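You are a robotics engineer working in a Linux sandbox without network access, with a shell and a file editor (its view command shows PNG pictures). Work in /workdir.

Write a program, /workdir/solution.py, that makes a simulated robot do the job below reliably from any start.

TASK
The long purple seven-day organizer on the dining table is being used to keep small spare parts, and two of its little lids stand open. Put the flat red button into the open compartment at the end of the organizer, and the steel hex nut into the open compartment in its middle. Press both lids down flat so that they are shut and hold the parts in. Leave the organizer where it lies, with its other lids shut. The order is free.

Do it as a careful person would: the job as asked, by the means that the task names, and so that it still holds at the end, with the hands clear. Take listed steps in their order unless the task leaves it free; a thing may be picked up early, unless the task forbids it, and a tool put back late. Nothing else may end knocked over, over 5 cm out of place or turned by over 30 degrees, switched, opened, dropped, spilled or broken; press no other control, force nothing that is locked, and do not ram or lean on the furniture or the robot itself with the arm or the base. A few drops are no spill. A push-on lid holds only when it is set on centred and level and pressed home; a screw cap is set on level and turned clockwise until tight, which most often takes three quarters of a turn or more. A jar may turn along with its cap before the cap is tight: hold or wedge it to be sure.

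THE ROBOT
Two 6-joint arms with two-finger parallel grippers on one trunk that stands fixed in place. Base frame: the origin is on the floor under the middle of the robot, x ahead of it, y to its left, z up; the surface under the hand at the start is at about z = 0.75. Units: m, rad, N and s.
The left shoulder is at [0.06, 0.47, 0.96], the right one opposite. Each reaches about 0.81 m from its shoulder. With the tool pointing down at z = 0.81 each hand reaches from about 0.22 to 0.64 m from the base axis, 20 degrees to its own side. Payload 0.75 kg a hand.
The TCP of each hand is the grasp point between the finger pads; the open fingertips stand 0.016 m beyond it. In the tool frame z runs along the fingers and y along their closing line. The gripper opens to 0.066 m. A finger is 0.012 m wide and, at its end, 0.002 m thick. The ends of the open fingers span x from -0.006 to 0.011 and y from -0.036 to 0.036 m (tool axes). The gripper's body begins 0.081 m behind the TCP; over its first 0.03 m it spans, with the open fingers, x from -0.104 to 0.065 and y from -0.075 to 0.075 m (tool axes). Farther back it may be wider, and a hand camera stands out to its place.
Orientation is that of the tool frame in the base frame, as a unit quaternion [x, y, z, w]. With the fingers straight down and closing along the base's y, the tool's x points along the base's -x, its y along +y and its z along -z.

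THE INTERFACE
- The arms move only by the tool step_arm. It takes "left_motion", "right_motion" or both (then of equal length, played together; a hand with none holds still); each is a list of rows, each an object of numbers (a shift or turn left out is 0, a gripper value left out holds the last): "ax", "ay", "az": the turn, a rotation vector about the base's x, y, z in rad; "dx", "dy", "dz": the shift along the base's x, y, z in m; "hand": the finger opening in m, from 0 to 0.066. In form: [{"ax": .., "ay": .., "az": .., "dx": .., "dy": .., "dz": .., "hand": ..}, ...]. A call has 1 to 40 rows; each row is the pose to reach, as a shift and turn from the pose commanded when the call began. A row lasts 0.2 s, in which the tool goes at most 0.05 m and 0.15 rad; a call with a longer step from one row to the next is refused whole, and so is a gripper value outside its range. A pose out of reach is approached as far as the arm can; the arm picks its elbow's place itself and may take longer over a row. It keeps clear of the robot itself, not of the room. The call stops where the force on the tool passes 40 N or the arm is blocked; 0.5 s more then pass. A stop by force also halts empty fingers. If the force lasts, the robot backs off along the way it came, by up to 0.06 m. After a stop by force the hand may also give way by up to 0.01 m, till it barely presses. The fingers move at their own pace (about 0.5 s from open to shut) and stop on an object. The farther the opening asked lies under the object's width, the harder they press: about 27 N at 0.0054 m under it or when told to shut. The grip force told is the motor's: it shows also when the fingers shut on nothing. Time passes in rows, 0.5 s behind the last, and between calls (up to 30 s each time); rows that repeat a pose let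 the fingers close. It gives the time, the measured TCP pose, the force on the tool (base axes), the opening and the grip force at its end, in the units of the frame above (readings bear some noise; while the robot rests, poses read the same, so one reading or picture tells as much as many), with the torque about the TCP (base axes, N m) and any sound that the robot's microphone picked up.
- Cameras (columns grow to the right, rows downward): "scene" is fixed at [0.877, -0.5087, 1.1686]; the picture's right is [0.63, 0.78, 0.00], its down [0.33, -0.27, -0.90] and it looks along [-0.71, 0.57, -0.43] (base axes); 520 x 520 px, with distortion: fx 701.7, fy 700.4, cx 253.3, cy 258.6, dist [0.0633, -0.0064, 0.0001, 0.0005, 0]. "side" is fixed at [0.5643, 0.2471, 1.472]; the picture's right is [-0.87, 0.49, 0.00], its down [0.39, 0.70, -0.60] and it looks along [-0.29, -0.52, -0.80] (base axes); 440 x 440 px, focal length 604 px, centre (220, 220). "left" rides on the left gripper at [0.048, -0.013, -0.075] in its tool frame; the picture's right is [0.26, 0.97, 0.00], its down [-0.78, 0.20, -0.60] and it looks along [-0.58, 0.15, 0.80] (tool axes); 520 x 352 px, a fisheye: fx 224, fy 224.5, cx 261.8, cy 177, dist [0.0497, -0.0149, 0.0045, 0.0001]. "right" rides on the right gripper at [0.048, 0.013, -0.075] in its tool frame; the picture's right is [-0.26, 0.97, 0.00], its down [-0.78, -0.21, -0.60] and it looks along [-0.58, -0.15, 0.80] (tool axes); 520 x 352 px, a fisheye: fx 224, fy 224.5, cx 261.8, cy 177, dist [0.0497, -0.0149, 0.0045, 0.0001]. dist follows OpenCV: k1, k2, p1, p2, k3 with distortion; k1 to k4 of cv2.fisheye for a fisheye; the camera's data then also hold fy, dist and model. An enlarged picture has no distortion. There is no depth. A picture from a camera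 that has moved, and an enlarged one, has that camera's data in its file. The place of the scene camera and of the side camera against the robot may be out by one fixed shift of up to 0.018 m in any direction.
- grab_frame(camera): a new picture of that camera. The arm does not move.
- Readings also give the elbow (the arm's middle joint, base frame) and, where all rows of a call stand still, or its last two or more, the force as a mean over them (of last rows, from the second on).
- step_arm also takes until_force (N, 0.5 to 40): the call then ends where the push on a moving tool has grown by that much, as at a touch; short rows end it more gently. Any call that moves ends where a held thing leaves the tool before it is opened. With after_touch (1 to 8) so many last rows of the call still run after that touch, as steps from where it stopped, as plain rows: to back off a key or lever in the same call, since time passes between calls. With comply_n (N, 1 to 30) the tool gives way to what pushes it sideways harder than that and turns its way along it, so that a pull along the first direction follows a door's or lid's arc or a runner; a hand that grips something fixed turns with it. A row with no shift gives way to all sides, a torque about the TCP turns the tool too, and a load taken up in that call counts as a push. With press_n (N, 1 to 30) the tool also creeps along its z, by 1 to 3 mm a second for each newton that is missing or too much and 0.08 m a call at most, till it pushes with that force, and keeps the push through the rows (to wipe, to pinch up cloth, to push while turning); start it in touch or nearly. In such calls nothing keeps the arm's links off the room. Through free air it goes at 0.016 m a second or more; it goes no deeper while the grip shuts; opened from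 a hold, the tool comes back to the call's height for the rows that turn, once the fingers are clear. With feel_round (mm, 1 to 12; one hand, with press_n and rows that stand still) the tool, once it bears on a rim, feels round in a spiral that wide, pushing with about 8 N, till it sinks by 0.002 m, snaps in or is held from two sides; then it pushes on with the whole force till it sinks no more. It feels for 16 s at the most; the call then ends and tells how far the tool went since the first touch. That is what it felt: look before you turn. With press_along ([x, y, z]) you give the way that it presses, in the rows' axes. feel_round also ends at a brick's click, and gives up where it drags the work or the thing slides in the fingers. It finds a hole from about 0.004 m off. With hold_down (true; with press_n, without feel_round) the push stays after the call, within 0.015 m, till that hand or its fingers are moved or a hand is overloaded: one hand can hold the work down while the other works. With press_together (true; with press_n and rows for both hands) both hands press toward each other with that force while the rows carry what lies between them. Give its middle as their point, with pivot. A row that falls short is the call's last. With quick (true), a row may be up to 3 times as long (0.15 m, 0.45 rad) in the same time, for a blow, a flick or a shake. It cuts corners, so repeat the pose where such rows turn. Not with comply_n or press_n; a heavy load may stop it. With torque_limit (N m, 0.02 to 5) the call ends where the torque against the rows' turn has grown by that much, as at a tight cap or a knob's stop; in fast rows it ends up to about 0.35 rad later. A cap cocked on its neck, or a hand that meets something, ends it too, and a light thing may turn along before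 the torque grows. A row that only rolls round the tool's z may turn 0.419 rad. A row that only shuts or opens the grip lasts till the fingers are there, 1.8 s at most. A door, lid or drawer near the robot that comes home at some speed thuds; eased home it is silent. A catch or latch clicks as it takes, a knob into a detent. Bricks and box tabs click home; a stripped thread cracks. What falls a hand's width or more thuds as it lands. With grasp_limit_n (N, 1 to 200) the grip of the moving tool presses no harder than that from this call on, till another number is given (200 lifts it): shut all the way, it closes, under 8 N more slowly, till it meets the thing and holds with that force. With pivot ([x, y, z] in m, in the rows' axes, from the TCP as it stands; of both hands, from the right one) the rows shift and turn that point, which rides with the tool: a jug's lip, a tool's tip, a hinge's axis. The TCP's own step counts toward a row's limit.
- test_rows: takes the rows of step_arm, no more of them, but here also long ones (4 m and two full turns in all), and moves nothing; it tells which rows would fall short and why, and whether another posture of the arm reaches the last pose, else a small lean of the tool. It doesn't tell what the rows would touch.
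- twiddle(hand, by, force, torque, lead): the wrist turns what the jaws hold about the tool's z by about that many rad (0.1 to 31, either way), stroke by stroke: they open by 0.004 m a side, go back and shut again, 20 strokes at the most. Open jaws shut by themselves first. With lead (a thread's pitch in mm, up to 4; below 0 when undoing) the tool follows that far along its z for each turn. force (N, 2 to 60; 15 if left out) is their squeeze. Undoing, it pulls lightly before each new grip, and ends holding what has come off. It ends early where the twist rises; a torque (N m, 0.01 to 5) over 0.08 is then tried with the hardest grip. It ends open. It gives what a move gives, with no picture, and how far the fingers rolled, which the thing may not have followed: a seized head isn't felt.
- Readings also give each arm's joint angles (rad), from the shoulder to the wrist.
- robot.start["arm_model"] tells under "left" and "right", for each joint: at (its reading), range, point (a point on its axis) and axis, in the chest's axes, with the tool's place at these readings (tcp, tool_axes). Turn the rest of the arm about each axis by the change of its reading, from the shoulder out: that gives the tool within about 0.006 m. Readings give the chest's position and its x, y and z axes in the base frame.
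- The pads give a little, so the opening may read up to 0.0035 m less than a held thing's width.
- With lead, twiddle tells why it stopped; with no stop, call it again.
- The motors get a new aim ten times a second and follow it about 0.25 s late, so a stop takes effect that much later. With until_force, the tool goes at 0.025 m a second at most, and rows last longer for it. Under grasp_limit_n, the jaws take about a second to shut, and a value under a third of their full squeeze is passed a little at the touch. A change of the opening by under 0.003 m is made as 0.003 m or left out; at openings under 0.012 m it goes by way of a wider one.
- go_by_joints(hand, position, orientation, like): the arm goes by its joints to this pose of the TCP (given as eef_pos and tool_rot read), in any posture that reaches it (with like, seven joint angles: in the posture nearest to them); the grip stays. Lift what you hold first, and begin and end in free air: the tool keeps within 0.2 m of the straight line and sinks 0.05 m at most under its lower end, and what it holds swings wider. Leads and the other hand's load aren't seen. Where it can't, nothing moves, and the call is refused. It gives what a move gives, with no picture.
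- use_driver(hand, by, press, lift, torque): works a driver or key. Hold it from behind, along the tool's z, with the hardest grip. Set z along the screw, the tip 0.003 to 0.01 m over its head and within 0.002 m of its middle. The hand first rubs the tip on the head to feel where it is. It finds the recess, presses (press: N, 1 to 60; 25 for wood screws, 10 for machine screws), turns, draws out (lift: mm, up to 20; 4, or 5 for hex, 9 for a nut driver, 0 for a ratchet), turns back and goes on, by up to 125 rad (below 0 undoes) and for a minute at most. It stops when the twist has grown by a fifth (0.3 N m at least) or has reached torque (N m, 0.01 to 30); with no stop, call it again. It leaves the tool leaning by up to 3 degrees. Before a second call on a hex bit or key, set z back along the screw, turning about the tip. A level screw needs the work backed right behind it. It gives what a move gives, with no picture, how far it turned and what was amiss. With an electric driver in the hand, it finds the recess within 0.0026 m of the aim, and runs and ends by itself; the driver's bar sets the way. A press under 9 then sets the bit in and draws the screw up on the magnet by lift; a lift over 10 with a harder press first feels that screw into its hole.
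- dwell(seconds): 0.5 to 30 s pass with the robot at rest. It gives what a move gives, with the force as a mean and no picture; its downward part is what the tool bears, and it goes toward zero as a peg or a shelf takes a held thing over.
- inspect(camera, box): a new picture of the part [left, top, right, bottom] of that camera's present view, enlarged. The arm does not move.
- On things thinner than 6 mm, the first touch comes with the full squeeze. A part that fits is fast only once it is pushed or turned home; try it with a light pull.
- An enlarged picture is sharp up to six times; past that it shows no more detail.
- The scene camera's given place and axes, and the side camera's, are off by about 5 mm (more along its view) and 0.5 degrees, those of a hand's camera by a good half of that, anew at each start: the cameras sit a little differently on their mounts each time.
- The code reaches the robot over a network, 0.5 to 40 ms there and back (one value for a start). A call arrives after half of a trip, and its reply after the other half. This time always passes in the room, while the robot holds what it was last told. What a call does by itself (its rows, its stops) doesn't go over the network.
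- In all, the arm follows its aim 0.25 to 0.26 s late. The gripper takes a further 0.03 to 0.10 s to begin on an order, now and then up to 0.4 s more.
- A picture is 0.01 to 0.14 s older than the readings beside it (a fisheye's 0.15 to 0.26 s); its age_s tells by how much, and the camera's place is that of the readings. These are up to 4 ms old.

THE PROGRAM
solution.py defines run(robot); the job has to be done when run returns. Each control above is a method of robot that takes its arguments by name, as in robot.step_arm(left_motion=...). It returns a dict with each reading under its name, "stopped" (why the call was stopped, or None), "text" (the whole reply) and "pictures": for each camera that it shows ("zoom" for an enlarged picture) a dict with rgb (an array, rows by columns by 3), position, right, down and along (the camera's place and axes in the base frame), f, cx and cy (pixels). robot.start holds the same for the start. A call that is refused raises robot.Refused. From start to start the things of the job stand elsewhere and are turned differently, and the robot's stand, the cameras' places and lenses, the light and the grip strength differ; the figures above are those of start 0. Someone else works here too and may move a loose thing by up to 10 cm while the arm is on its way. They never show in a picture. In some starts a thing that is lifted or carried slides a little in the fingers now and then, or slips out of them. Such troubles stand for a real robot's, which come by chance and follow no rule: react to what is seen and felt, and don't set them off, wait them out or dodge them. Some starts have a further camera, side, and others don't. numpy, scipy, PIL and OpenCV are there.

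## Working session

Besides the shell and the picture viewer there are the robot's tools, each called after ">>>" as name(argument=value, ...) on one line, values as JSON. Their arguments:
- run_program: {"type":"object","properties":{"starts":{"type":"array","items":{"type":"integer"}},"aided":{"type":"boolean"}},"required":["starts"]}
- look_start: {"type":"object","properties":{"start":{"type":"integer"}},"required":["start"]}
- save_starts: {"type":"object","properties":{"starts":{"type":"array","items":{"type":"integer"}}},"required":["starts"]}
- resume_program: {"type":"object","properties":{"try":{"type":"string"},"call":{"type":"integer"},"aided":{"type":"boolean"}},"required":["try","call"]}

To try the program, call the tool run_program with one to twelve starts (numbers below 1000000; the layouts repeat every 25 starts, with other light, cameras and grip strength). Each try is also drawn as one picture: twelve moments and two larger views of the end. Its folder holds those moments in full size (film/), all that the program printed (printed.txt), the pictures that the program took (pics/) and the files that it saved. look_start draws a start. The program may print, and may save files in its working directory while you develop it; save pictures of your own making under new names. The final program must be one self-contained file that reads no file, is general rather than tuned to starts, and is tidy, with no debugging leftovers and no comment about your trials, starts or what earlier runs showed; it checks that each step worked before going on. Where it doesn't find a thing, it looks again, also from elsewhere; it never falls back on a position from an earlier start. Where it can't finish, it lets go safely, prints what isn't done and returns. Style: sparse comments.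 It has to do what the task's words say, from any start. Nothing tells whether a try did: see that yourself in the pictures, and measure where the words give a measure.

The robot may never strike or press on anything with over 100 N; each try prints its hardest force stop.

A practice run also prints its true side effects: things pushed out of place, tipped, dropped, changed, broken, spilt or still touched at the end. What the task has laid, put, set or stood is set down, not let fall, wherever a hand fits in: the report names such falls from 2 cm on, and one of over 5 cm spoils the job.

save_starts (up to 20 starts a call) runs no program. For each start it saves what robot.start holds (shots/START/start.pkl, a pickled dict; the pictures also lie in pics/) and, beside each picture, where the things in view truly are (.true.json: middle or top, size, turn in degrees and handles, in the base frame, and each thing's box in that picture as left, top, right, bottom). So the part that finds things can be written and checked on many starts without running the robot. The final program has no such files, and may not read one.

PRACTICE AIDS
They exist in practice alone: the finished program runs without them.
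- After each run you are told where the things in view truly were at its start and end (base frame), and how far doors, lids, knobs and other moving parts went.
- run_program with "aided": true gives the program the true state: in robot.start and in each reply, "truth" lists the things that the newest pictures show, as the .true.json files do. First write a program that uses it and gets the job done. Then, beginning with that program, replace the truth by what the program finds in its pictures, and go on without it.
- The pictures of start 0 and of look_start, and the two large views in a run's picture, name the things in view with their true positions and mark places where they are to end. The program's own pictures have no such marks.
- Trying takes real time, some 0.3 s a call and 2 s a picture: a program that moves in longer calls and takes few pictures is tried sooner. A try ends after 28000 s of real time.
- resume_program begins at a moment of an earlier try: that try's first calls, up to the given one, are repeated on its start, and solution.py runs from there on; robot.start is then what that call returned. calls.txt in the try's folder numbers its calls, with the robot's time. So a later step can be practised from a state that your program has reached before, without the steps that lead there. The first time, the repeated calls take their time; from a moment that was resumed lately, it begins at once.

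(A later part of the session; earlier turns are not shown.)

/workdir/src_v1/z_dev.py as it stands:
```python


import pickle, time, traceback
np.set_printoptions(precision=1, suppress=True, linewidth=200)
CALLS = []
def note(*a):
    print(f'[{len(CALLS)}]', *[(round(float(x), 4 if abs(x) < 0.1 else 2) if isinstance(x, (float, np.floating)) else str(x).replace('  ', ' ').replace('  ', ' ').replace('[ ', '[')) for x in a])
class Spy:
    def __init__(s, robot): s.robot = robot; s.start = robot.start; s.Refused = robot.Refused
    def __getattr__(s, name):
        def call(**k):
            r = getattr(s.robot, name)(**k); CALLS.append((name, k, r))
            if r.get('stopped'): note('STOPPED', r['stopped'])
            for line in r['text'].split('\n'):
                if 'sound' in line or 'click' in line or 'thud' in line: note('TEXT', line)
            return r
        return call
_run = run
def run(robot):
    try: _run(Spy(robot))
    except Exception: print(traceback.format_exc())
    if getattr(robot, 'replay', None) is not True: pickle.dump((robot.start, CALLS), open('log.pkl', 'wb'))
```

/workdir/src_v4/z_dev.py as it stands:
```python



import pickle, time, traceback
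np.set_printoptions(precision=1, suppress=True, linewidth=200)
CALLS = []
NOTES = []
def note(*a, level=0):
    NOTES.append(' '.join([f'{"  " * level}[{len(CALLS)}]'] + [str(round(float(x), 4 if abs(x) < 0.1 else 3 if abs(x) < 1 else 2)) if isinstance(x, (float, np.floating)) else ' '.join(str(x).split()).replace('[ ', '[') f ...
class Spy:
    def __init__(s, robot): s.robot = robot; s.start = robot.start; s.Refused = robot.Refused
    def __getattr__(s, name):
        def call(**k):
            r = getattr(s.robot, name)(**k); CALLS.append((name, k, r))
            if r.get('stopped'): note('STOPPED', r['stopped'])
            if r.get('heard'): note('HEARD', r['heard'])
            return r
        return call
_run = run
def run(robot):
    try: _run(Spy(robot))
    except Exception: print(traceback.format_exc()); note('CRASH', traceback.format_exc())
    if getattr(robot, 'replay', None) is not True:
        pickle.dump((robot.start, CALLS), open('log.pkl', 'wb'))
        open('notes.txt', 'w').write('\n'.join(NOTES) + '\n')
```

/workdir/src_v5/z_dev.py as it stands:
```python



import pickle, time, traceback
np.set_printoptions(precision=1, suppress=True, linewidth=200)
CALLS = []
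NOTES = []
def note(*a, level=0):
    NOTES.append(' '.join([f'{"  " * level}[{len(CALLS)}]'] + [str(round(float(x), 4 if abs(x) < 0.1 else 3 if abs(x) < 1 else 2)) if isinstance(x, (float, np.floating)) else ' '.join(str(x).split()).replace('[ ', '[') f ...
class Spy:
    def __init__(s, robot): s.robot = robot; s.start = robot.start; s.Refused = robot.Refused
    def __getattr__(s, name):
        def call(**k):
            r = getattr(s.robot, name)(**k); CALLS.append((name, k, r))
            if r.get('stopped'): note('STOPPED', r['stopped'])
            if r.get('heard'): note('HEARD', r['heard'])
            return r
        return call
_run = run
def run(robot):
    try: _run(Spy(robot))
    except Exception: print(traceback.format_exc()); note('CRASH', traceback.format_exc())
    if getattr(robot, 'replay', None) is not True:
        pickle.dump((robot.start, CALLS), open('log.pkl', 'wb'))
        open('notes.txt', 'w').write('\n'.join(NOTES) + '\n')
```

```bash
cd /workdir; sed -n 480,940p solution.py
```

```text
    def edges(self, eye):
        P = self.polygon(4, 10.3 * MM, 1, 12)
        P[:, 1] *= 1.1
        return P

    def score(self, at):
        return self.standing_out([at(r, a) for r in (1 * MM, 3.3 * MM) for a in CLOCK[::2]],
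                                 [at(9 * MM, a) for a in CLOCK])


class Part:
    def __init__(self, name, *shapes):
        self.name, self.shapes, self.shape = name, shapes, shapes[0]
        self.place, self.cell = None, None
        self.fell = False  # only a part that has fallen is looked for in its other shapes
        self.missed = False  # once a whole search has missed it, a weaker match will do

    @property
    def lies_flat(self):
        return self.shape is self.shapes[0]


# ---------------------------------------------------------------- the arms

class Belief:
    """Kalman filter over the organizer's place (x, y, z, yaw) and each arm's reading errors."""
    ERRORS = {'left': slice(4, 16), 'right': slice(16, 28)}  # six joint offsets, then a shift and a turn

    def __init__(self):
        errors = np.r_[np.array([0.5, 0.35, 0.3, 3, 2, 3.5]) * DEG, [2 * MM] * 3, [0.3 * DEG] * 3]
        self.x = np.zeros(28)
        self.cov = np.diag(np.square(np.r_[np.ones(4), errors, errors]))

    def organizer(self, x=None):
        x = self.x if x is None else x
        return pose(turn(x[3] * UP), x[:3])

    def set_organizer(self, T, spread):
        self.x[:4] = *T[:3, 3], np.arctan2(T[1, 0], T[0, 0])
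        self.cov[:4] = self.cov[:, :4] = 0
        self.cov[:4, :4] = np.diag(np.square(spread))

    def loosen_organizer(self, shift, yaw):
        self.cov[:4, :4] += np.diag(np.square([shift, shift, 0, yaw]))

    def moved(self, side, way):
        shift, angle = norm(way[:3]), norm(way[3:])
        drift, tilt = (0.3 + 8 * shift + 0.8 * angle) * MM, (0.2 + 1.5 * shift + 0.25 * angle) * DEG
        grow = np.repeat([0, 0, drift, tilt], 3)
        self.cov[self.ERRORS[side], self.ERRORS[side]] += np.diag(np.square(grow))

    def observe(self, hand, seen, cov):
        """seen is the hand's tip frame as measured in the organizer's frame."""
        def residual(x):
            return untwist(inv(seen) @ inv(self.organizer(x)) @ hand.tip_with(x[self.ERRORS[hand.side]]))

        miss, J = slopes(residual, self.x)
        noise = cov + np.diag(np.square([0.15 * MM] * 3 + [0.2 * DEG] * 3))
        if miss @ np.linalg.solve(J @ self.cov @ J.T + noise, miss) > 30:
            self.loosen_organizer(norm(miss[:3]), norm(miss[3:]))
            self.moved(hand.side, np.r_[0.2, np.zeros(5)])
        x = self.x
        for _ in range(3):
            miss, J = slopes(residual, x)
            gain = self.cov @ J.T @ inv(J @ self.cov @ J.T + noise)
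            x = self.x - gain @ (miss + J @ (self.x - x))
        self.x, self.cov = x, self.cov - gain @ J @ self.cov


class Hand:
    """One arm. Poses are those of the tip frame; commands lead them by each joint's friction."""
    JOINTS = [0, 1, 3, 4, 5, 6]
    SHOULDER = 1
    STRETCH = 0.590  # farthest from shoulder to wrist at which the arm still steers well
    STIFFNESS = np.array([250, 250, 330, 100, 100, 100])  # N m / rad
    SAG = np.array([0, -0.027, -0.0065, 0, 0, 0])  # rad
    FRICTION = np.array([0.002, 0.021, 0.007, 0.002, 0.0025, 0.0025])  # rad

    def __init__(self, robot, side, belief):
        self.robot, self.side, self.belief = robot, side, belief
        self.outward = 1 if side == 'left' else -1
        model, chest = robot.start['arm_model'][side], np.array(robot.start['chest position'])
        self.at = np.array(model['at'])[self.JOINTS]
        self.limits = np.array(model['range'])[self.JOINTS]
        self.points = np.array(model['point'])[self.JOINTS] + chest
        self.axes = np.array(model['axis'])[self.JOINTS]
        self.axes /= norm(self.axes, axis=1)[:, None]
        R = Rotation.from_matrix(np.array(model['tool_axes']).T).as_matrix()
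        self.home = pose(R, chest + model['tcp'] + R @ TIP)
        self.wrist = apply(inv(self.home), self.points[4])
        self.take(robot.start)
        self.heading = np.zeros(6)
        self.sag, self.friction = np.zeros(6), np.zeros(6)  # learnt per joint, beyond SAG and FRICTION
        self.lag_cov = np.diag(np.square([0.003] * 12 + [3 * MM] * 3 + [0.005] * 3))
        self.command = self.fk(self.q + 0.7 * self.lead(self.q, self.heading))[0]
        self.fisheye = View(robot.start['pictures'][side])
        self.mount, self.mount_share = inv(self.read) @ self.fisheye.pose, 0.0
        self.part, self.held = None, None  # the part in the fingers, and its pose in the tip frame
        self.clicked = False

    def fk(self, q):
        T, axes, points = np.eye(4), [], []
        for axis, point, angle in zip(self.axes, self.points, q - self.at):
            axes.append(T[:3, :3] @ axis)
            points.append(apply(T, point))
            R = turn(axis * angle)
            T = T @ pose(R, point - R @ point)
        T = T @ self.home
        return T, np.vstack([np.cross(axes, T[:3, 3] - np.array(points)).T, np.array(axes).T])

    def ik(self, goal, q, stiffness=0.2, locked=()):
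        """stiffness weighs a radian of turn against a metre; a low one lets the tool lean instead."""
        q, weight = np.array(q, float), np.r_[1, 1, 1, [stiffness] * 3]
        for _ in range(25):
            T, J = self.fk(q)
            J = J * weight[:, None]
            J[:, list(locked)] = 0
            step = np.linalg.solve(J.T @ J + 1e-6 * np.eye(6), J.T @ (gap(T, goal) * weight))
            q += step * min(1, 0.3 / (np.abs(step).max() + 1e-12))
            q[2] = max(q[2], 0.35)
            if np.abs(step).max() < 1e-5:
                break
        return q

    def take(self, reply):
        self.reply = reply
        q = np.array(reply[self.side + '_joint angles'])[self.JOINTS]
        T, J = self.fk(q)
        miss = reply[self.side + '_eef_pos'] - apply(T, -TIP)
        self.q = q + np.linalg.solve(J[:3].T @ J[:3] + 0.01 * np.eye(6), J[:3].T @ miss)
        self.read = self.fk(self.q)[0]
        self.opening = reply[self.side + '_gripper_width']

    @property
    def errors(self):
        return self.belief.x[Belief.ERRORS[self.side]]

    @property
    def tip(self):
        return self.tip_with(self.errors)

    def tip_with(self, errors):
        T = self.fk(self.q + errors[:6])[0]
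        return pose(turn(errors[9:]) @ T[:3, :3], T[:3, 3] + errors[6:9])

    def in_model(self, T):
        """The pose that the true joint angles must give for the tips to be at T."""
        return pose(turn(-self.errors[9:]) @ T[:3, :3], T[:3, 3] - self.errors[6:9])

    def stretch(self, T):
        return norm(apply(self.in_model(T), self.wrist) - self.points[1])

    def reaches(self, T):
        if not 0.25 < self.stretch(T) < self.STRETCH:
            return False
        goal = self.in_model(T)
        q = self.ik(goal, self.at)
        return bool(norm(gap(self.fk(q)[0], goal)) < 0.002 and q[4] > 0.25
                    and (q > self.limits[:, 0] + 0.2).all() and (q < self.limits[:, 1] - 0.2).all())

    def lead(self, q, heading):
        """How far a joint's command must lead it; the shoulder's share grows with its load."""
        load = np.ones(6)
        load[self.SHOULDER] = norm((apply(self.fk(q)[0], self.wrist) - self.points[1])[:2]) / 0.55
        return load * self.SAG + self.sag + heading * (load * self.FRICTION + self.friction).clip(0)

    def learn(self, before, wanted):
        """Kalman step on the joints' sag and friction, and on the commanded pose, which no reading tells."""
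        self.lag_cov[:6, :6] += np.eye(6) * (0.0002 + 0.0005 * norm(self.q - before)) ** 2
        went = (self.heading * (self.q - before) > 0.0015) | (np.abs(wanted - before) > 0.0015)
        miss = self.ik(self.command, self.q) - self.q - self.lead(self.q, self.heading)
        to_joints = inv(self.fk(self.q)[1])
        H = np.c_[np.eye(6), np.diag(self.heading), -to_joints[:, :3], -to_joints[:, 3:] @ self.read[:3, :3]][went]
        gain = self.lag_cov @ H.T @ inv(H @ self.lag_cov @ H.T + np.eye(len(H)) * 0.0035 ** 2)
        sag, friction, offset = (gain @ miss[went]).reshape(3, 6)
        self.sag, self.friction = self.sag + sag, self.friction + friction
        self.command = shifted(self.command @ pose(turn(offset[3:])), offset[:3])
        self.lag_cov -= gain @ H @ self.lag_cov

    def call(self, control, **arguments):
        reply = getattr(self.robot, control)(**arguments)
        self.clicked |= 'click' in str(reply.get('heard'))
        return reply

    def send(self, commands, opening=None):
        """Plays commanded poses, with rows put in where a step would be too long."""
        tcp = pose(p=-TIP)
        poses = [self.command]
        for T in commands:
            last = poses[-1]
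            way = gap(last @ tcp, T @ tcp)
            count = int(max(norm(way[:3]) / 0.045, norm(way[3:]) / 0.14)) + 1
            poses += [between(last, T, (k + 1) / count) for k in range(count)]
        for first in range(1, len(poses), 40):
            before, batch = self.read, poses[first:first + 40]
            rows = [dict(zip(('dx', 'dy', 'dz', 'ax', 'ay', 'az'), map(float, gap(self.command @ tcp, T @ tcp))))
                    for T in batch]
            if opening is not None:
                rows = [dict(row, hand=float(opening)) for row in rows]
            self.take(self.call('step_arm', **{self.side + '_motion': rows}))
            self.belief.moved(self.side, gap(before, self.read))
            self.command = batch[-1]
            if self.reply['stopped']:
                self.command = self.read
                self.heading[:] = 0
                self.lag_cov[12:, 12:] += np.diag(np.square([0.015] * 3 + [0.04] * 3))
                raise Trouble(f'the {self.side} arm was stopped: {self.reply["stopped"]}')

    def move(self, goals, speed=0.1, opening=None, fine=False, touching=False):
        """Straight moves through the goals. A fine move leans the tool a little rather than reverse the shoulder."""
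        path, last, offsets = [], self.in_model(self.tip), self.errors[:6]
        for goal in map(self.in_model, goals):
            way = gap(last, goal)
            count = int(max(norm(way[:3]) / (0.2 * speed), norm(way[3:]) / 0.11)) + 1
            path += [between(last, goal, (k + 1) / count) for k in range(count)]
            last = goal
        q, anchor, before, commands = self.q, self.q.copy(), self.q, []
        for T in path:
            ahead = self.ik(T, q + offsets, 0.03 if fine else 0.2) - offsets
            if fine and -0.02 < (ahead - q)[self.SHOULDER] * self.heading[self.SHOULDER] < 0:
                ahead = self.ik(T, q + offsets, 0.03, [self.SHOULDER]) - offsets
            q = ahead
            turned = np.abs(q - anchor) > 0.0006
            self.heading[turned], anchor[turned] = np.sign(q - anchor)[turned], q[turned]
            commands.append(self.fk(q + self.lead(q, self.heading))[0])
        self.send(commands + commands[-1:] * 2, opening)
        if not touching:
            self.learn(before, q)

    def settle(self, goal, tolerance, tries=2):
        for _ in range(tries):
            if norm(gap(self.tip, goal)[:3]) > tolerance:
                self.move([goal], 0.03, fine=True)

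    def rise(self, height, opening=None):
        self.move([shifted(self.tip, height * UP)], 0.04, opening)

    def bear_down(self, q, force):
        """Each joint leads its angle in q by its share of a downward force, so that the tips don't drag."""
        torque = -force * self.fk(q)[1][2]
        self.heading = np.where(np.abs(torque) > 0.05 * force, np.sign(torque), self.heading)
        self.send([self.fk(q + self.lead(q, self.heading) + torque / self.STIFFNESS)[0]] * 3)

    def touch_down(self, goal):
        """Down to the goal, and on until the table bears the tips."""
        self.move([shifted(goal, -2 * MM * UP)], 0.02, fine=True, touching=True)
        for _ in range(3):
            height = self.read[2, 3]
            self.bear_down(self.q, 3)
            if height - self.read[2, 3] < 0.7 * MM:
                break

    def grip(self, opening):
        self.send([self.command] * 4, opening)

    def picture(self, region=None):
        if region is None:
            view = View(self.call('grab_frame', camera=self.side)['pictures'][self.side])
        else:
            view = View(self.call('inspect', camera=self.side, box=[int(v) for v in region])['pictures']['zoom'])
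        view.pose = self.tip @ self.mount
        view.screens = [apply(inv(self.mount), f) for f in fingers(self.opening)]
        return view

    def close_up(self, point):
        """An enlarged picture of a few centimetres about the point."""
        lens, C = self.fisheye, apply(inv(self.tip @ self.mount), point)
        half = np.clip(lens.lens['f'] * 0.035 / norm(C), 40, 80)
        centre = lens.pixels(C).clip(half, np.array(lens.rgb.shape[1::-1]) - half)
        return self.picture(np.r_[centre - half, centre + half])

    def calibrate(self):
        """Finds the camera's place against the fingers."""
        if self.mount_share > 0.95:
            return
        view, given = self.picture((160, 70, 360, 210)), self.mount
        view.screens = []
        for offset in sorted(itertools.product((0, -4 * MM, 4 * MM), repeat=3), key=norm):
            mount, share = fit_mount(view, shifted(given, offset), self.opening)
            if share > max(0.5, self.mount_share):
                self.mount, self.mount_share = mount, share
            if share > 0.95:
                break


# ---------------------------------------------------------------- the job

def leaning(yaw, lean_x, lean_y):
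    """The tool pointing down, turned by yaw, its tips then swung toward x and y (degrees)."""
    return turn(np.array([lean_y, -lean_x, 0]) * DEG) @ turn(yaw * DEG * UP) @ DOWN


def folded(angle, period):
    return (angle + period / 2) % period - period / 2


def at_height(T, z):
    return shifted(T, (z - T[2, 3]) * UP)


@functools.lru_cache(64)
def gripper_points(opening):
    return np.vstack([wire(s, 1.5 * MM) for s in blades(opening)]
                     + [wire(s, 12 * MM) for s in fingers(opening)[2:] + GRIPPER_BODY])


def hand_points(opening, part=None, held=None):
    return np.vstack([gripper_points(opening)] + ([apply(held, part.shape.rim())] if part else []))


def seat(R, points, cell, spare=1.5 * MM):
    """Lowest pose of the tips, in the organizer's frame, that keeps the points off the cell's walls."""
    P = points @ R.T
    for z in np.arange(CELL_FLOOR + 0.5 * MM - P[:, 2].min(), 0.1, 0.5 * MM):
        height = P[:, 2] + z
        sunk, beside = P[height < 24.5 * MM], P[height < LID_TOP + 0.5 * MM]
        if not len(sunk):
            return None
        by_lid = (height < 0.082) & (np.abs(P[:, 1]) < 0.025)
        lid_room = 23.5 * MM + (height[by_lid] - HINGE[2]).clip(0) * np.tan((LID_OPEN - 90) * DEG) - P[by_lid, 0]
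        low = np.array([-21 * MM - sunk[:, 0].min(),
                        max(-16.5 * MM - sunk[:, 1].min(), -19.2 * MM - beside[:, 1].min())])
        high = np.array([min(21 * MM - sunk[:, 0].max(), lid_room.min()),
                         min(16.5 * MM - sunk[:, 1].max(), 19.2 * MM - beside[:, 1].max())])
        if (high - low).min() >= 2 * spare:
            return pose(R, cell_middle(cell) + np.r_[(low + high) / 2, z])


class Job:
    WIDE = (130, 0, 400, 270)
    SPREAD = [8 * MM] * 3 + [3 * DEG] * 3
    CARRY = 25 * MM
    FRONT = -70 * MM  # a lane along the organizer's front

    def __init__(self, robot):
        self.robot, self.belief = robot, Belief()
        self.hands = [Hand(robot, side, self.belief) for side in ('left', 'right')]
        self.lids, self.lost, self.troubled = None, True, False
        self.strictness = 1.0  # once the organizer has had to be found anew, a weaker match will do
        self.button = Part('red button', Button())
        self.nut = Part('hex nut', LyingNut(), StandingNut())

    @property
    def frame(self):
        return self.belief.organizer()

    def local(self, T):
        return inv(self.frame) @ T

    def cell_under(self, place):
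        x, y, _ = self.local(place)[:3, 3]
        cell = round(y / PITCH) + MIDDLE
        return cell if -34 * MM < x < 24 * MM and 0 <= cell < 7 else None

    def is_home(self, part, place):
        x, y, z = self.local(place)[:3, 3] - cell_middle(part.cell)
        return abs(x) < 20 * MM and abs(y) < 16 * MM and z < 15 * MM

    # -- looking

    def search_organizer(self, view, lid_sets):
        best, yaws = (250, None, None), np.arange(0, 360, 6) * DEG
        for place, lids in spot_organizer(view, np.array([0.48, 0, TABLE_Z]), 0.4, yaws, lid_sets):
            seen, _, share, count = fit_organizer(view, np.eye(4), inv(place) @ view.pose, lids,
                                                  [0.02, 0.02, 0.01, 0.02, 0.02, 0.1], (10, 6, 4, 3))
            if share > 0.7 and count > best[0]:
                best = (count, place @ inv(seen), lids)
        return best[1:]

    def overviews(self):
        fixed = [camera for camera in ('scene', 'side') if camera in self.robot.start['pictures']]
        for camera in fixed:
            yield View(self.robot.grab_frame(camera=camera)['pictures'][camera])
        for hand in self.hands:
            self.park(hand)
        for camera in fixed:
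            yield View(self.robot.grab_frame(camera=camera)['pictures'][camera])
        for hand in self.hands:
            self.use(hand)
            for x, y, lean in ((0.42, 0.1, 20), (0.45, 0.25, 20), (0.40, 0.0, 30)):
                hand.move([pose(leaning(0, lean, 0), (x, hand.outward * y, TABLE_Z + 0.22))], opening=WIDE_OPEN)
                hand.calibrate()
                yield hand.picture()

    def find_organizer(self):
        sets = [self.lids] if self.lids else [[LID_OPEN * (k in (MIDDLE, end)) for k in range(7)] for end in (6, 0)]
        for view in self.overviews():
            place, lids = self.search_organizer(view, sets)
            if place is not None:
                self.belief.set_organizer(at_height(place, TABLE_Z), [0.012, 0.012, 0.012, 0.7 * DEG])
                self.lids, self.lost = lids, False
                return True
        raise Trouble('the organizer was not found')

    def match(self, hand, view, anywhere):
        """The best fit of the hand's pose to the organizer in its picture, as fit_organizer gives it."""
        view = copy.copy(view)
        if hand.part:
            view.screens = view.screens + [apply(inv(hand.mount) @ hand.held, box((-12, 12), (-12, 12), (0, 10)))]
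        guess = self.local(hand.tip)
        fit = fit_organizer(view, guess, hand.mount, self.lids, self.SPREAD, (12, 8, 6, 4, 3))
        starts = []
        if fit[2] < 0.8:
            starts += [shifted(guess, [x * MM, y * MM, 0]) for x, y in itertools.product((0, -9, 9), repeat=2)]
        if anywhere:
            yaws = self.belief.x[3] + np.arange(-30, 31, 3) * DEG
            starts += [inv(place) @ hand.tip for place, _ in
                       spot_organizer(view, self.frame[:3, 3], 0.26, yaws, [self.lids])[:2]]
        for start in starts:
            other = fit_organizer(view, start, hand.mount, self.lids, self.SPREAD)
            if other[2] > fit[2] + 0.06 and other[3] > (150 if norm(gap(guess, start)[:3]) > 0.02 else 50):
                fit = other
        return fit

    def look(self, hand, region=WIDE, needed=False):
        """A picture from the hand; where it shows the organizer, the hand's pose is corrected by it."""
        regions, strictness = ([region, None if region else self.WIDE], self.strictness) if needed else ([region], 1)
        for region in regions:
            view = hand.picture(region)
            seen, cov, share, count = self.match(hand, view, region is None)
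            expected = norm(gap(self.local(hand.tip), seen)[:3]) < 4 * MM
            if share > strictness * (0.55 if expected else 0.65) and count > strictness * 90:
                self.belief.observe(hand, seen, cov)
                view.pose = hand.tip @ hand.mount
                return view
        if needed:
            self.lost, self.strictness = True, max(0.7, 0.85 * strictness)
            raise Trouble('the organizer was not seen where it was expected')
        return view

    def cover(self):
        return [apply(self.frame, s) for s in walls() + organizer(self.lids)[1:]]

    def find(self, part, view, middle, half):
        """The part's pose on the level square about middle, or None."""
        shape, cover = part.shape, self.cover()
        for score, place in shape.spot(view, middle, half):
            fits = [shape.fit(view, place @ pose(turn(yaw * DEG * UP)), 3 * MM, 1e-4, cover)
                    for yaw in range(0, shape.period or 1, 20)]
            place, share, count = max(fits, key=lambda f: f[2])
            weak = part.missed and part.lies_flat and score > 0.4 and count > 24
            if weak or (score > 0.1 and share > 0.7 and count > 30):
                return place
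        return None

    def search(self, hand, part, view):
        """Looks for the part on the table and on the lids, making sure of it in an enlarged picture."""
        table, lids = ([-0.1, self.local(hand.tip)[1, 3], 0], 0.22), (LID_TOP * UP, 0.14)
        for middle, half in (table, lids) if part.lies_flat else (table,):  # white letters resemble a standing nut
            for _, place in part.shape.spot(view, apply(self.frame, middle), half)[:3]:
                if middle[2] and self.cell_under(place) is None:
                    continue
                place = self.find(part, hand.close_up(place[:3, 3]), place[:3, 3], 0.012)
                if place is not None:
                    return place
        return None

    def survey(self, part):
        """Looks for the part from one place after another."""
        last = self.local(part.place)[1, 3] if part.place is not None else 0.9 * cell_middle(part.cell)[1] - 0.03
```

```bash
cd /workdir; sed -n 940,1400p solution.py
```

```text
        last = self.local(part.place)[1, 3] if part.place is not None else 0.9 * cell_middle(part.cell)[1] - 0.03
        part.place = None
        spots = [(-0.06, np.clip(last, -0.12, 0.12), 0)]
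        spots += [(x, last + y, 0) for y in (0, 0.14, -0.14) for x in (-0.13, -0.04)]
        spots += [(0.04, last, 0), (0.04, last - 0.1, 70), (0.04, last + 0.1, -70), (-0.19, last, 0)]
        for k, (x, y, yaw) in enumerate(spots):
            spot = apply(self.frame, [x, y, 0.17])
            hand = self.nearest_hand(spot)
            goal = self.least_lean(hand, spot, yaw)
            if hand.reaches(goal):
                self.travel(hand, goal, WIDE_OPEN)
                hand.calibrate()
                view = self.look(hand, None, needed=k == 0)
                for shape in part.shapes if part.fell else part.shapes[:1]:
                    part.shape = shape
                    part.place = self.search(hand, part, view)
                    if part.place is not None:
                        return True
        part.missed = True
        return False

    # -- moving

    def obstacles(self):
        """The organizer, and room for whatever stands behind it, in the organizer's frame."""
        return [planes(s) for s in organizer(self.lids) + [box((95, 400), (-400, 400), (0, 90))]]

    def room(self, T, points, obstacles=None):
        return clearance(obstacles or self.obstacles(), apply(self.local(T), points))

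    def in_lane(self, T):
        return shifted(T, min(0, self.FRONT - self.local(T)[0, 3]) * self.frame[:3, 0])

    def travel(self, hand, goal, opening=None, speed=0.12):
        """To the goal by the lowest way that is free; a part is carried low."""
        self.use(hand)
        start, obstacles = hand.tip, self.obstacles()
        points = hand_points(max(hand.opening, opening or 0), hand.part, hand.held)
        need = min(12 * MM, 0.7 * self.room(start, points), 0.7 * self.room(goal, points))
        levels = np.r_[[self.CARRY, 0.038] if hand.part else [], np.arange(0.045, 0.16, 0.015)] + self.frame[2, 3]
        for level, detour in itertools.product(levels, (False, True)):
            ends = [at_height(T, max(level, T[2, 3])) for T in (start, goal)]
            lane = [self.in_lane(T) for T in ends] * detour
            way = [start, ends[0], *lane, ends[1], goal]
            way = [A for A, B in zip(way, way[1:]) if norm(gap(A, B)) > 1e-4] + [goal]
            if all(self.room(between(A, B, t), points, obstacles) > need
                   for A, B in zip(way, way[1:]) for t in np.linspace(0, 1, 16)):
                break
        hand.move(way[1:] or way, speed, opening)

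    def park(self, hand):
        goal = pose(DOWN, (0.30, hand.outward * 0.33, TABLE_Z + 0.22))
        if norm(gap(hand.tip, goal)[:3]) > 0.04:
            low = max(0, TABLE_Z + 0.11 - hand.tip[2, 3])
            hand.move([shifted(hand.tip, low * UP), goal], 0.12)

    def use(self, hand):
        """Clears the other arm out of this one's way."""
        for other in self.hands:
            if other is not hand:
                self.park(other)

    def nearest_hand(self, spot):
        return min(self.hands, key=lambda h: norm(spot - h.points[1]))

    def least_lean(self, hand, spot, yaw=0, spare=2 * MM):
        """A pose of the tips at spot that leans away from the shoulder no more than the reach asks."""
        out = (spot - hand.points[1])[:2]
        for lean in range(0, 56, 2):
            T = pose(self.frame[:3, :3] @ leaning(yaw, *(lean * self.frame[:2, :2].T @ out / norm(out))), spot)
            if hand.stretch(T) < hand.STRETCH - spare:
                break
        return T

    # -- picking

    def plan_grasp(self, hand, part, place):
        """Cheapest (cost, pose, opening, way up) with both fingertips level on the surface beside the part."""
        period = part.shape.period
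        own = np.arctan2(place[1, 0], place[0, 0]) / DEG + 90 if period else 0
        out = place[:2, 3] - hand.points[1, :2]
        outward = np.arctan2(out[1], out[0]) / DEG
        options = []
        for step, lean in itertools.product(range(0, 360, 10), range(0, 48, 4)):
            twisted = abs(folded(own + step - outward, 360))
            skew = abs(folded(step, period)) if period else 0
            R = turn((own + step) * DEG * UP) @ leaning(0, lean, 0)
            low = 5 * MM * R[:, 0]
            T = pose(R, place[:3, 3] - [*(low[:2] * min(1, lean / 30)), low[2]])
            if twisted < 130 and max(hand.stretch(shifted(T, z * UP)) for z in (0, 0.05)) < hand.STRETCH:
                cost = lean + 0.1 * twisted + (40 + skew) * (skew > 0)
                width = part.shape.width + 3 * MM * (skew > 0)
                for gape, spare, extra in ((14, 4, 0), (8, 4, 12), (8, 2, 40), (8, 0, 80)):
                    options += [(cost + extra + slant, T, width + gape * MM, way, spare * MM)
                                for way, slant in ((UP, 0), (R[:, 2] / R[2, 2], 10))]
        obstacles = self.obstacles()
        for cost, T, opening, way, spare in sorted(options, key=lambda o: o[0]):
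            P = hand_points(opening)
            P = P[apply(T, P)[:, 2] > place[2, 3] + 7 * MM]
            if all(self.room(shifted(T, z * way), P, obstacles) > spare for z in (0, 0.008, 0.016, 0.024, 0.05)) \
                    and hand.reaches(T):
                return cost, T, opening, way
        return None

    def refit(self, hand, part):
        place = self.find(part, hand.close_up(part.place[:3, 3]), part.place[:3, 3], 0.02)
        if place is None:
            raise Trouble(f'the {part.name} is not where it was seen')
        part.place = place

    def pick(self, hand, part):
        def plan():
            found = self.plan_grasp(hand, part, part.place)
            if found is None:
                raise Trouble(f'the {hand.side} hand cannot get at the {part.name}')
            return found[1:]

        def above(height):
            return pose(grasp[:3, :3], part.place[:3, 3] + offset + height * way)

        grasp, opening, way = plan()
        self.travel(hand, shifted(grasp, 0.05 * way), opening)
        hand.calibrate()
        self.look(hand)
        self.refit(hand, part)
        grasp, opening, way = plan()
        offset = grasp[:3, 3] - part.place[:3, 3]
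        hand.move([above(0.045), above(0.018)], 0.05, opening)
        self.look(hand)
        self.refit(hand, part)
        for _ in range(3):
            if norm(gap(hand.tip, above(hand.tip[2, 3] - grasp[2, 3]))[:2]) > 6 * MM:
                hand.move([at_height(hand.tip, grasp[2, 3] + 0.018), above(0.018)], 0.04)
            hand.move([above(6 * MM)], 0.03, fine=True)
            hand.settle(above(5 * MM), 1.6 * MM)
            hand.touch_down(above(0))
            self.refit(hand, part)
            miss = gap(above(0), hand.tip)
            if norm(miss[:2]) < 3.5 * MM and miss[2] < 3 * MM:
                break
        hand.grip(0.0)
        hand.part, hand.held = part, inv(hand.tip) @ part.place
        hand.held[1, 3] = 0
        if part.shape.period and hand.opening < part.shape.width + 0.5 * MM:
            skew = np.arctan2(hand.held[1, 1], hand.held[1, 0])
            hand.held = hand.held @ pose(turn(folded(skew, part.shape.period * DEG) * UP))
        hand.move([shifted(hand.tip, 0.018 * way)], 0.04)
        self.check_hold(hand)

    def check_hold(self, hand):
        """Measures how the part sits in the fingers, where it may have slid."""
        part = hand.part
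        if hand.opening < part.shape.least:
            raise Trouble(f'the {part.name} is not in the fingers')
        view, best = hand.close_up(hand.tip[:3, 3]), (hand.held, 0.6)
        slides = sorted(itertools.product((0, -3, 3, -6, 6), (0, 3, 6, -3), (0, -4, 4)), key=norm)
        for x, z, pitch in slides:
            guess = hand.tip @ twist(np.array([x * MM, 0, z * MM, 0, pitch * 5 * DEG, 0])) @ hand.held
            place, share, count = part.shape.fit(view, guess, 2 * MM, 0.07, self.cover())
            held = inv(hand.tip) @ place
            if share > best[1] and count > 20 and abs(apply(held, part.shape.height / 2 * UP)[1]) < 2.5 * MM:
                best = (held, share)
            if best[1] > 0.8:
                break
        hand.held = best[0]
        part.place = hand.tip @ hand.held

    # -- placing

    def plan_seat(self, hand, part, held):
        """Cheapest (cost, pose in the organizer's frame); where they can, the fingers close across the organizer."""
        points = hand_points(part.shape.width + 3 * MM, part, held)
        options = []
        across = itertools.product((90, -90), range(-4, 40, 4), range(-36, 40, 4))
        aslant = [(-hand.outward * yaw, lean * np.cos(a * DEG), -hand.outward * lean * np.sin(a * DEG))
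                  for yaw, a, lean in itertools.product((30, 45, 60, 75), (35, 45, 55), range(32, 64, 4))]
        for yaw, lean_x, lean_y in itertools.chain(across, aslant):
            R = leaning(yaw, lean_x, lean_y)
            if hand.stretch(self.frame @ pose(R, cell_middle(part.cell) + 0.02 * UP)) < hand.STRETCH:
                T = seat(R, points, part.cell)
                if T is not None:
                    fall = apply(T @ held, part.shape.height / 2 * UP)[2] - part.shape.height / 2 - CELL_FLOOR
                    tilt = np.arccos((T @ held)[2, 2].clip(-1, 1)) / DEG
                    twisted = (self.frame @ T)[1, 0] * hand.outward < 0
                    options.append((2 * fall / MM + 40 * (fall > 17 * MM) + 0.3 * np.hypot(lean_x, lean_y)
                                    + 0.2 * tilt + 6 * twisted + 6 * (lean_x < 4) + 15 * (abs(yaw) < 90), T))
        body = np.vstack([wire(s, 0.01) for s in GRIPPER_BODY])
        for cost, T in sorted(options, key=lambda o: o[0]):
            if self.room(self.frame @ T, body) > 8 * MM and apply(T, body)[:, 2].min() > 0.03 \
                    and hand.reaches(self.frame @ T):
                return cost, T
        return None

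    def plan_both(self, hand, part, place):
        """Cost of picking the part at this place and seating it with one hand."""
        grasp = self.plan_grasp(hand, part, place)
        placing = grasp and self.plan_seat(hand, part, inv(grasp[1]) @ place)
        return grasp[0] + placing[0] if placing else np.inf

    def put(self, hand, part):
        """Lowers the held part into its compartment, look by look, and lets it go there."""
        def aim(R, height):
            """The pose over the seat with the lowest point at this height, or the seat itself."""
            points = hand_points(part.shape.width + 3 * MM, part, hand.held)
            T = seat(R, points, part.cell)
            if T is None:
                raise Trouble(f'the {part.name} does not fit in as it is held')
            return self.frame @ at_height(T, max(T[2, 3], height - (points @ R.T)[:, 2].min()))

        plan = self.plan_seat(hand, part, hand.held)
        if plan is None:
            raise Trouble(f'the {hand.side} hand cannot reach the compartment')
        R = plan[1][:3, :3]
        for _ in range(3):
            before = self.frame
            self.travel(hand, shifted(aim(R, self.CARRY), self.FRONT * self.frame[:3, 0]), speed=0.08)
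            self.look(hand, None, needed=True)
            self.check_hold(hand)
            if norm(gap(before, self.frame)[:3]) < 0.02:
                break
        over = aim(R, LID_TOP + 9 * MM)
        hand.move([shifted(over, -0.058 * self.frame[:3, 0])], 0.04)
        self.look(hand, needed=True)
        over = aim(R, LID_TOP + 9 * MM)
        hand.move([shifted(over, -0.045 * self.frame[:3, 0]), over], 0.05)
        for height, tolerance in ((LID_TOP + 3 * MM, 1.5 * MM), (21 * MM, 1.2 * MM), (0, None)):
            for _ in range(3):
                self.look(hand, needed=True)
                self.check_hold(hand)
                goal = aim(self.local(hand.tip)[:3, :3], height)
                miss = gap(hand.tip, goal)[:3]
                if norm(miss[:2]) > 0.015:
                    raise Trouble('the organizer has moved')
                if height > LID_TOP or norm(miss[:2]) < 2.5 * MM:
                    break
                hand.move([at_height(goal, hand.tip[2, 3])], 0.02, fine=True, touching=not tolerance)
            hand.move([goal], 0.025, fine=True, touching=not tolerance)
            if tolerance:
                hand.settle(goal, tolerance)
        self.look(hand, needed=True)
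        self.check_hold(hand)
        x, y, z = self.local(part.place)[:3, 3] - cell_middle(part.cell)
        if abs(x) > 13 * MM or abs(y) > 8 * MM or z > 23 * MM:
            raise Trouble(f'the {part.name} did not go down into the compartment')
        hand.grip(part.shape.width + 3 * MM)
        hand.part = None
        hand.move([shifted(hand.tip, d * UP) for d in (0.004, 0.035)], 0.03)

    def over_cell(self, hand, cell):
        return self.least_lean(hand, apply(self.frame, cell_middle(cell) + [0.005, 0, 0.1]))

    def is_inside(self, hand, part):
        for again in (False, True):
            if again:
                self.travel(hand, self.over_cell(hand, part.cell), WIDE_OPEN)
            view = self.look(hand, needed=True)
            place = self.find(part, view, apply(self.frame, cell_middle(part.cell) + CELL_FLOOR * UP), 0.014)
            if place is not None and self.is_home(part, place):
                return True
        return False

    def is_filled(self, cell):
        """Whether a thing of another colour lies in the compartment, however it has come to rest."""
        hand = self.nearest_hand(apply(self.frame, cell_middle(cell)))
        self.travel(hand, self.over_cell(hand, cell), WIDE_OPEN)
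        self.look(hand, needed=True)
        mouth = self.frame @ pose(p=cell_middle(cell) + 23 * MM * UP)
        rgb, seen, X = hand.close_up(mouth[:3, 3]).plan(mouth[:3, 3], 0.025, MM)
        within = (np.abs(apply(inv(mouth), X)[..., :2]) < [18 * MM, 14 * MM]).all(-1)
        return (seen & within & (purple(rgb) < 0.02) & (rgb.max(-1) > 80)).sum() > 25

    def set_down(self, hand, goal):
        """Sets the held part on the table, the tips at goal."""
        part = hand.part
        self.travel(hand, shifted(goal, 0.02 * UP), speed=0.08)
        self.look(hand)
        hand.move([shifted(goal, 6 * MM * UP)], 0.03, fine=True)
        hand.touch_down(goal)
        hand.grip(part.shape.width + 12 * MM)
        hand.part, part.place = None, hand.tip @ hand.held
        hand.rise(0.05)

    def free_places(self, hand):
        """Level poses in front of the organizer at which the hand can set its part down."""
        other = self.nut if hand.part is self.button else self.button
        points, obstacles = hand_points(hand.part.shape.width + 12 * MM), self.obstacles()
        for x, y, yaw in itertools.product((-0.08, -0.11, -0.14), np.arange(-0.12, 0.13, 0.04), range(0, 360, 20)):
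            place = self.frame @ pose(turn(yaw * DEG * UP), (x, y, 0))
            goal = place @ inv(hand.held)
            if place[0, 3] > 0.37 and (other.place is None or norm((other.place - place)[:2, 3]) > 0.06) \
                    and goal[0, 0] < -0.3 and self.room(goal, points, obstacles) > 0.012:
                yield place, goal

    def put_back(self, hand, taker=None):
        """Sets the held part down close by, or else where the taker reaches it well."""
        def cost(option):
            place, goal = option
            if taker is None:
                return norm(gap(hand.tip, goal) * [1, 1, 1, 0.1, 0.1, 0.1])
            return max(norm((place[:3, 3] - h.points[1])[:2]) for h in self.hands) + 0.01 * norm(gap(hand.tip, goal))

        for place, goal in sorted(self.free_places(hand), key=cost):
            if hand.reaches(shifted(goal, 0.03 * UP)) \
                    and (taker is None or self.plan_both(taker, hand.part, place) < np.inf):
                return self.set_down(hand, goal)
        if taker:
            raise Trouble(f'there is no place to hand the {hand.part.name} over')
        goal = self.in_lane(hand.tip)
        lowest = apply(goal, hand_points(hand.opening, hand.part, hand.held))[:, 2].min()
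        self.set_down(hand, shifted(goal, (self.frame[2, 3] - lowest) * UP))

    def recover(self):
        """Frees the hands after a step has failed: a held part is set down, and they rise."""
        for hand in self.hands:
            hand.grip(None)
            if hand.part and hand.opening < hand.part.shape.least:
                hand.part.place, hand.part.fell = hand.tip @ hand.held, True
                hand.part = None
            if hand.part:
                if self.cell_under(hand.tip) is not None:
                    hand.rise(max(0, 0.038 - self.local(hand.tip)[2, 3]))
                self.put_back(hand)
            elif hand.tip[2, 3] < TABLE_Z + 0.09:
                hand.rise(TABLE_Z + 0.1 - hand.tip[2, 3])

    def stow(self, part):
        """One go at getting the part into its compartment; True once it is there."""
        if self.lost:
            self.find_organizer()
        if not self.survey(part):
            if part.fell and self.is_filled(part.cell):
                return True
            raise Trouble(f'the {part.name} was not found')
        if self.is_home(part, part.place):
            return True
        costs = [self.plan_both(hand, part, part.place) for hand in self.hands]
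        if min(costs) == np.inf:
            hand, taker = sorted(self.hands, key=lambda h: (self.plan_grasp(h, part, part.place) or [np.inf])[0])
            self.pick(hand, part)
            self.put_back(hand, taker)
            return False
        hand = self.hands[int(np.argmin(costs))]
        self.pick(hand, part)
        self.put(hand, part)
        if self.is_inside(hand, part):
            return True
        if self.survey(part):
            return False
        print(f'The {part.name} was let go inside its compartment; it is not seen there, nor anywhere else.')
        return True

    # -- lids

    def finger_at(self, cell, x, z, R):
        """The shut fingers with their lowest corner at x and z, over the middle line of the cell's lid."""
        P = np.vstack(blades(0)) @ R.T
        corner = P[np.argmin(P @ (UP + 0.15 * self.frame[:3, 0]))]
        return pose(R, apply(self.frame, cell_middle(cell) + [x, 0, z]) - corner)

    def on_lid(self, cell, angle, R):
        """The shut fingers on the lid at this angle; on the flat lid they stand over the front wall."""
        x, _, z = HINGE + turn([0, angle * DEG, 0]) @ [-44 * MM, 0, LID_TOP - HINGE[2]]
        return self.finger_at(cell, x, z, R)

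    def behind_lid(self, hand, cell, spare):
        for x in np.arange(0.046, 0.08, 0.002):
            spot = apply(self.frame, cell_middle(cell) + [x + 6 * MM, 0, 0.066])
            T = self.finger_at(cell, x, 0.066, self.least_lean(hand, spot, spare=spare)[:3, :3])
            if self.room(T, hand_points(0), [planes(lid(cell, LID_OPEN))]) > 7 * MM:
                break
        return T

    def gauge_lid(self, hand, cell):
        """Finds how far open a failed go has left the lid."""
        view = hand.picture(self.WIDE)

        def share(angle):
            self.lids[cell] = angle
            return fit_organizer(view, self.local(hand.tip), hand.mount, self.lids, self.SPREAD)[2]

        self.lids[cell] = max((5, 25, 45, 65, 85, LID_OPEN), key=share)

    def shut(self, cell, go):
        """Draws the lid over with the shut fingers and presses it until it clicks."""
        if any(hand.clicked for hand in self.hands):
            return True
        if self.lost:
            self.find_organizer()
        hand = self.nearest_hand(apply(self.frame, cell_middle(cell)))
        spare = (2 + 12 * go) * MM  # a more bent arm can press harder
        self.travel(hand, self.over_cell(hand, cell), 0.0)
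        if self.lids[cell] != LID_OPEN:
            self.gauge_lid(hand, cell)
        self.look(hand, None, needed=True)
        self.travel(hand, shifted(self.behind_lid(hand, cell, spare), 0.028 * UP), speed=0.06)
        self.look(hand)
        goal = self.behind_lid(hand, cell, spare)
        hand.move([goal], 0.04)
        self.look(hand)
        R = goal[:3, :3]
        self.lids[cell] = 18
        hand.move([self.finger_at(cell, self.local(hand.tip)[0, 3] - 0.036, 0.073, R)]
                  + [self.on_lid(cell, angle, R) for angle in range(70, 10, -10)], 0.04, touching=True)
        self.look(hand, needed=True)
        goal = self.on_lid(cell, 8, R)
        hand.move([goal], 0.03)
        hand.settle(goal, 1.2 * MM)
        self.lids[cell] = 6
        self.look(hand, needed=True)
        goal = self.on_lid(cell, 0, hand.tip[:3, :3])
        hand.move([goal], 0.02, fine=True, touching=True)
        self.lids[cell] = 0
        q = hand.q
        for force in range(4, 60, 4):
            hand.bear_down(q, force)
            if hand.clicked:
                break
        self.look(hand)
        self.belief.loosen_organizer(2 * MM, 0.5 * DEG)
        hand.rise(0.05)
        self.look(hand)
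        return hand.clicked

    def attempt(self, step, tries):
        """Repeats a step until it reports success; after a trouble the hands are freed first."""
        for go in range(tries):
            try:
                if self.troubled:
                    self.recover()
                    self.troubled = False
                if step(go):
                    return True
            except (Trouble, self.robot.Refused, ValueError) as trouble:
                print('A step failed:', trouble)
                self.troubled = True
        return False

    def withdraw(self):
        for hand in self.hands:
            self.park(hand)
        return True

    def run(self):
        if self.attempt(lambda _: self.find_organizer(), 2):
            self.nut.cell, self.button.cell = MIDDLE, 6 if self.lids[6] else 0
            for part in (self.button, self.nut):
                if not self.attempt(lambda _: self.stow(part), 10):
                    print(f'Not done: the {part.name} is not in its compartment, and the lid is left open.')
                    continue
                for hand in self.hands:
                    hand.clicked = False
                if not self.attempt(lambda go: self.shut(part.cell, go), 4):
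                    print(f'Not done: the lid over the {part.name} has not clicked shut.')
        else:
            print('Not done: the organizer was not found, and nothing was put in.')
        if not self.attempt(lambda _: self.withdraw(), 4):
            print('Not done: the hands are not clear.')


def run(robot):
    Job(robot).run()
```

```bash
cd /workdir; python3 - <<'E'
from PIL import Image
d='runs/017_start118/'
fs=['film/04_43s.png','film/05_55s.png','pics/050_right.png','pics/052_zoom.png','pics/059_right.png','pics/062_zoom.png']
ims=[Image.open(d+f).convert('RGB') for f in fs]
print([i.size for i in ims])
W=Image.new('RGB',(1560,1040))
for k,i in enumerate(ims):
    i=i.copy(); i.thumbnail((520,520)); W.paste(i,((k%3)*520,(k//3)*520))
W.save('/tmp/m118.png')
E
cat rp.py | head -60; cat build.sh; cat final.py | head -40
```

```text
[(640, 400), (640, 400), (520, 352), (520, 520), (520, 352), (520, 520)]
# replays a logged run and keeps every look's inputs
import sys,pickle,copy,numpy as np
import solution as S
class Stop(BaseException): pass
class Replay:
    replay=True
    class Refused(Exception): pass
    def __init__(s,run): s.start,s.C=pickle.load(open(f'runs/{run}/log.pkl','rb')); s.i=0
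    def __getattr__(s,name):
        def call(**k):
            if s.i>=len(s.C) or s.C[s.i][0]!=name: raise Stop
            s.i+=1; return s.C[s.i-1][2]
        return call
def looks(run):
    R=Replay(run); out={}; orig=S.fit_organizer
    def spy(view,frame,mount,lids,spread,*a):
        if R.i not in out: out[R.i]=(view.lens,view.pose.copy(),list(view.screens),frame,mount,list(lids))
        return orig(view,frame,mount,lids,spread,*a)
    S.fit_organizer=spy
    try: S.Job(R).run()
    except Stop: pass
    S.fit_organizer=orig
    return out,R.i
if __name__=='__main__':
    o,i=looks(sys.argv[1]); pickle.dump(o,open(f'/tmp/looks_{sys.argv[1]}.pkl','wb')); print(i,list(o))
cat src/a_geom.py src/b_vision.py src/c_hand.py src/d_job.py src/z_dev.py > solution.py; python3 -m py_compile solution.py
import re
text = ''.join(open(f'src/{n}.py').read() for n in ('a_geom', 'b_vision', 'c_hand', 'd_job'))
text = re.sub(r'(?m)^ *note\(.*\n', '', text)
text = re.sub(r'\n+(# -{20,})', r'\n\n\n\1', text).rstrip() + '\n'
open('solution.py', 'w').write(text)
```

View /tmp/m118.png

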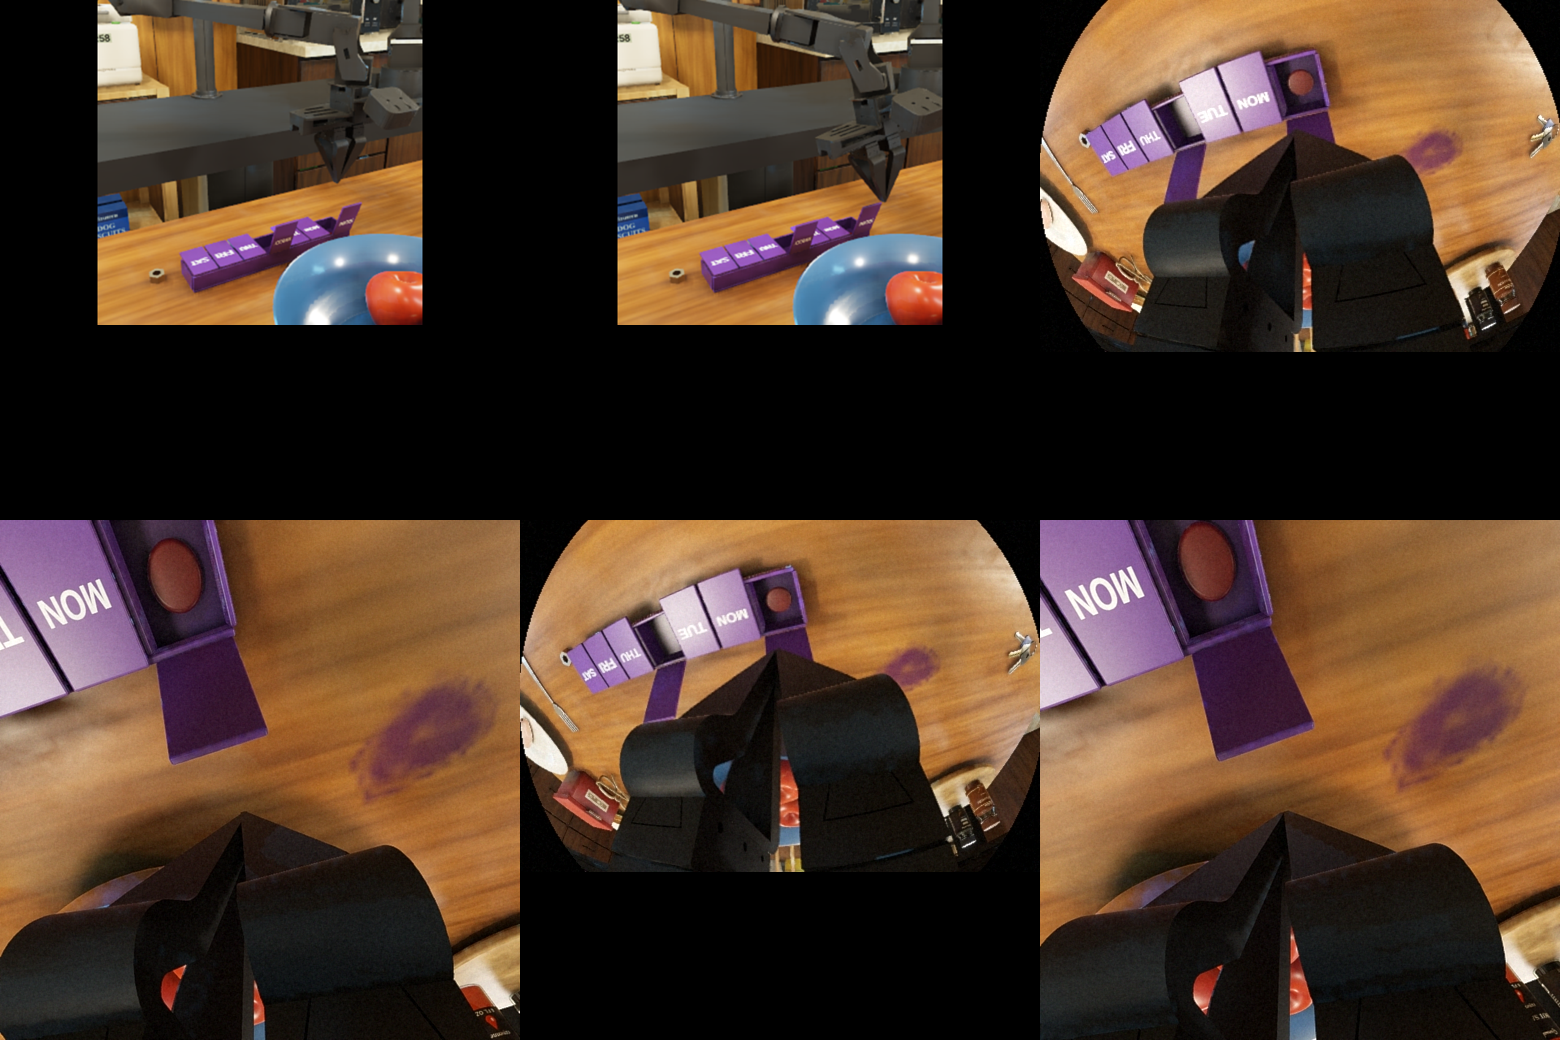

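```bash
cd /workdir; cp solution.py final_v2.py; cat src/z_dev.py; sh build.sh; wc -l solution.py
```

```text
import pickle, time, traceback
np.set_printoptions(precision=1, suppress=True, linewidth=200)
CALLS = []
NOTES = []
def note(*a, level=0):
    NOTES.append(' '.join([f'{"  " * level}[{len(CALLS)}]'] + [str(round(float(x), 4 if abs(x) < 0.1 else 3 if abs(x) < 1 else 2)) if isinstance(x, (float, np.floating)) else ' '.join(str(x).split()).replace('[ ', '[') for x in a]))
class Spy:
    def __init__(s, robot): s.robot = robot; s.start = robot.start; s.Refused = robot.Refused
    def __getattr__(s, name):
        def call(**k):
            r = getattr(s.robot, name)(**k); CALLS.append((name, k, r))
            if r.get('stopped'): note('STOPPED', r['stopped'])
            if r.get('heard'): note('HEARD', r['heard'])
            return r
        return call
_run = run
def run(robot):
    try: _run(Spy(robot))
    except Exception: print(traceback.format_exc()); note('CRASH', traceback.format_exc())
    if getattr(robot, 'replay', None) is not True:
        pickle.dump((robot.start, CALLS), open('log.pkl', 'wb'))
        open('notes.txt', 'w').write('\n'.join(NOTES) + '\n')
1442 solution.py
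```

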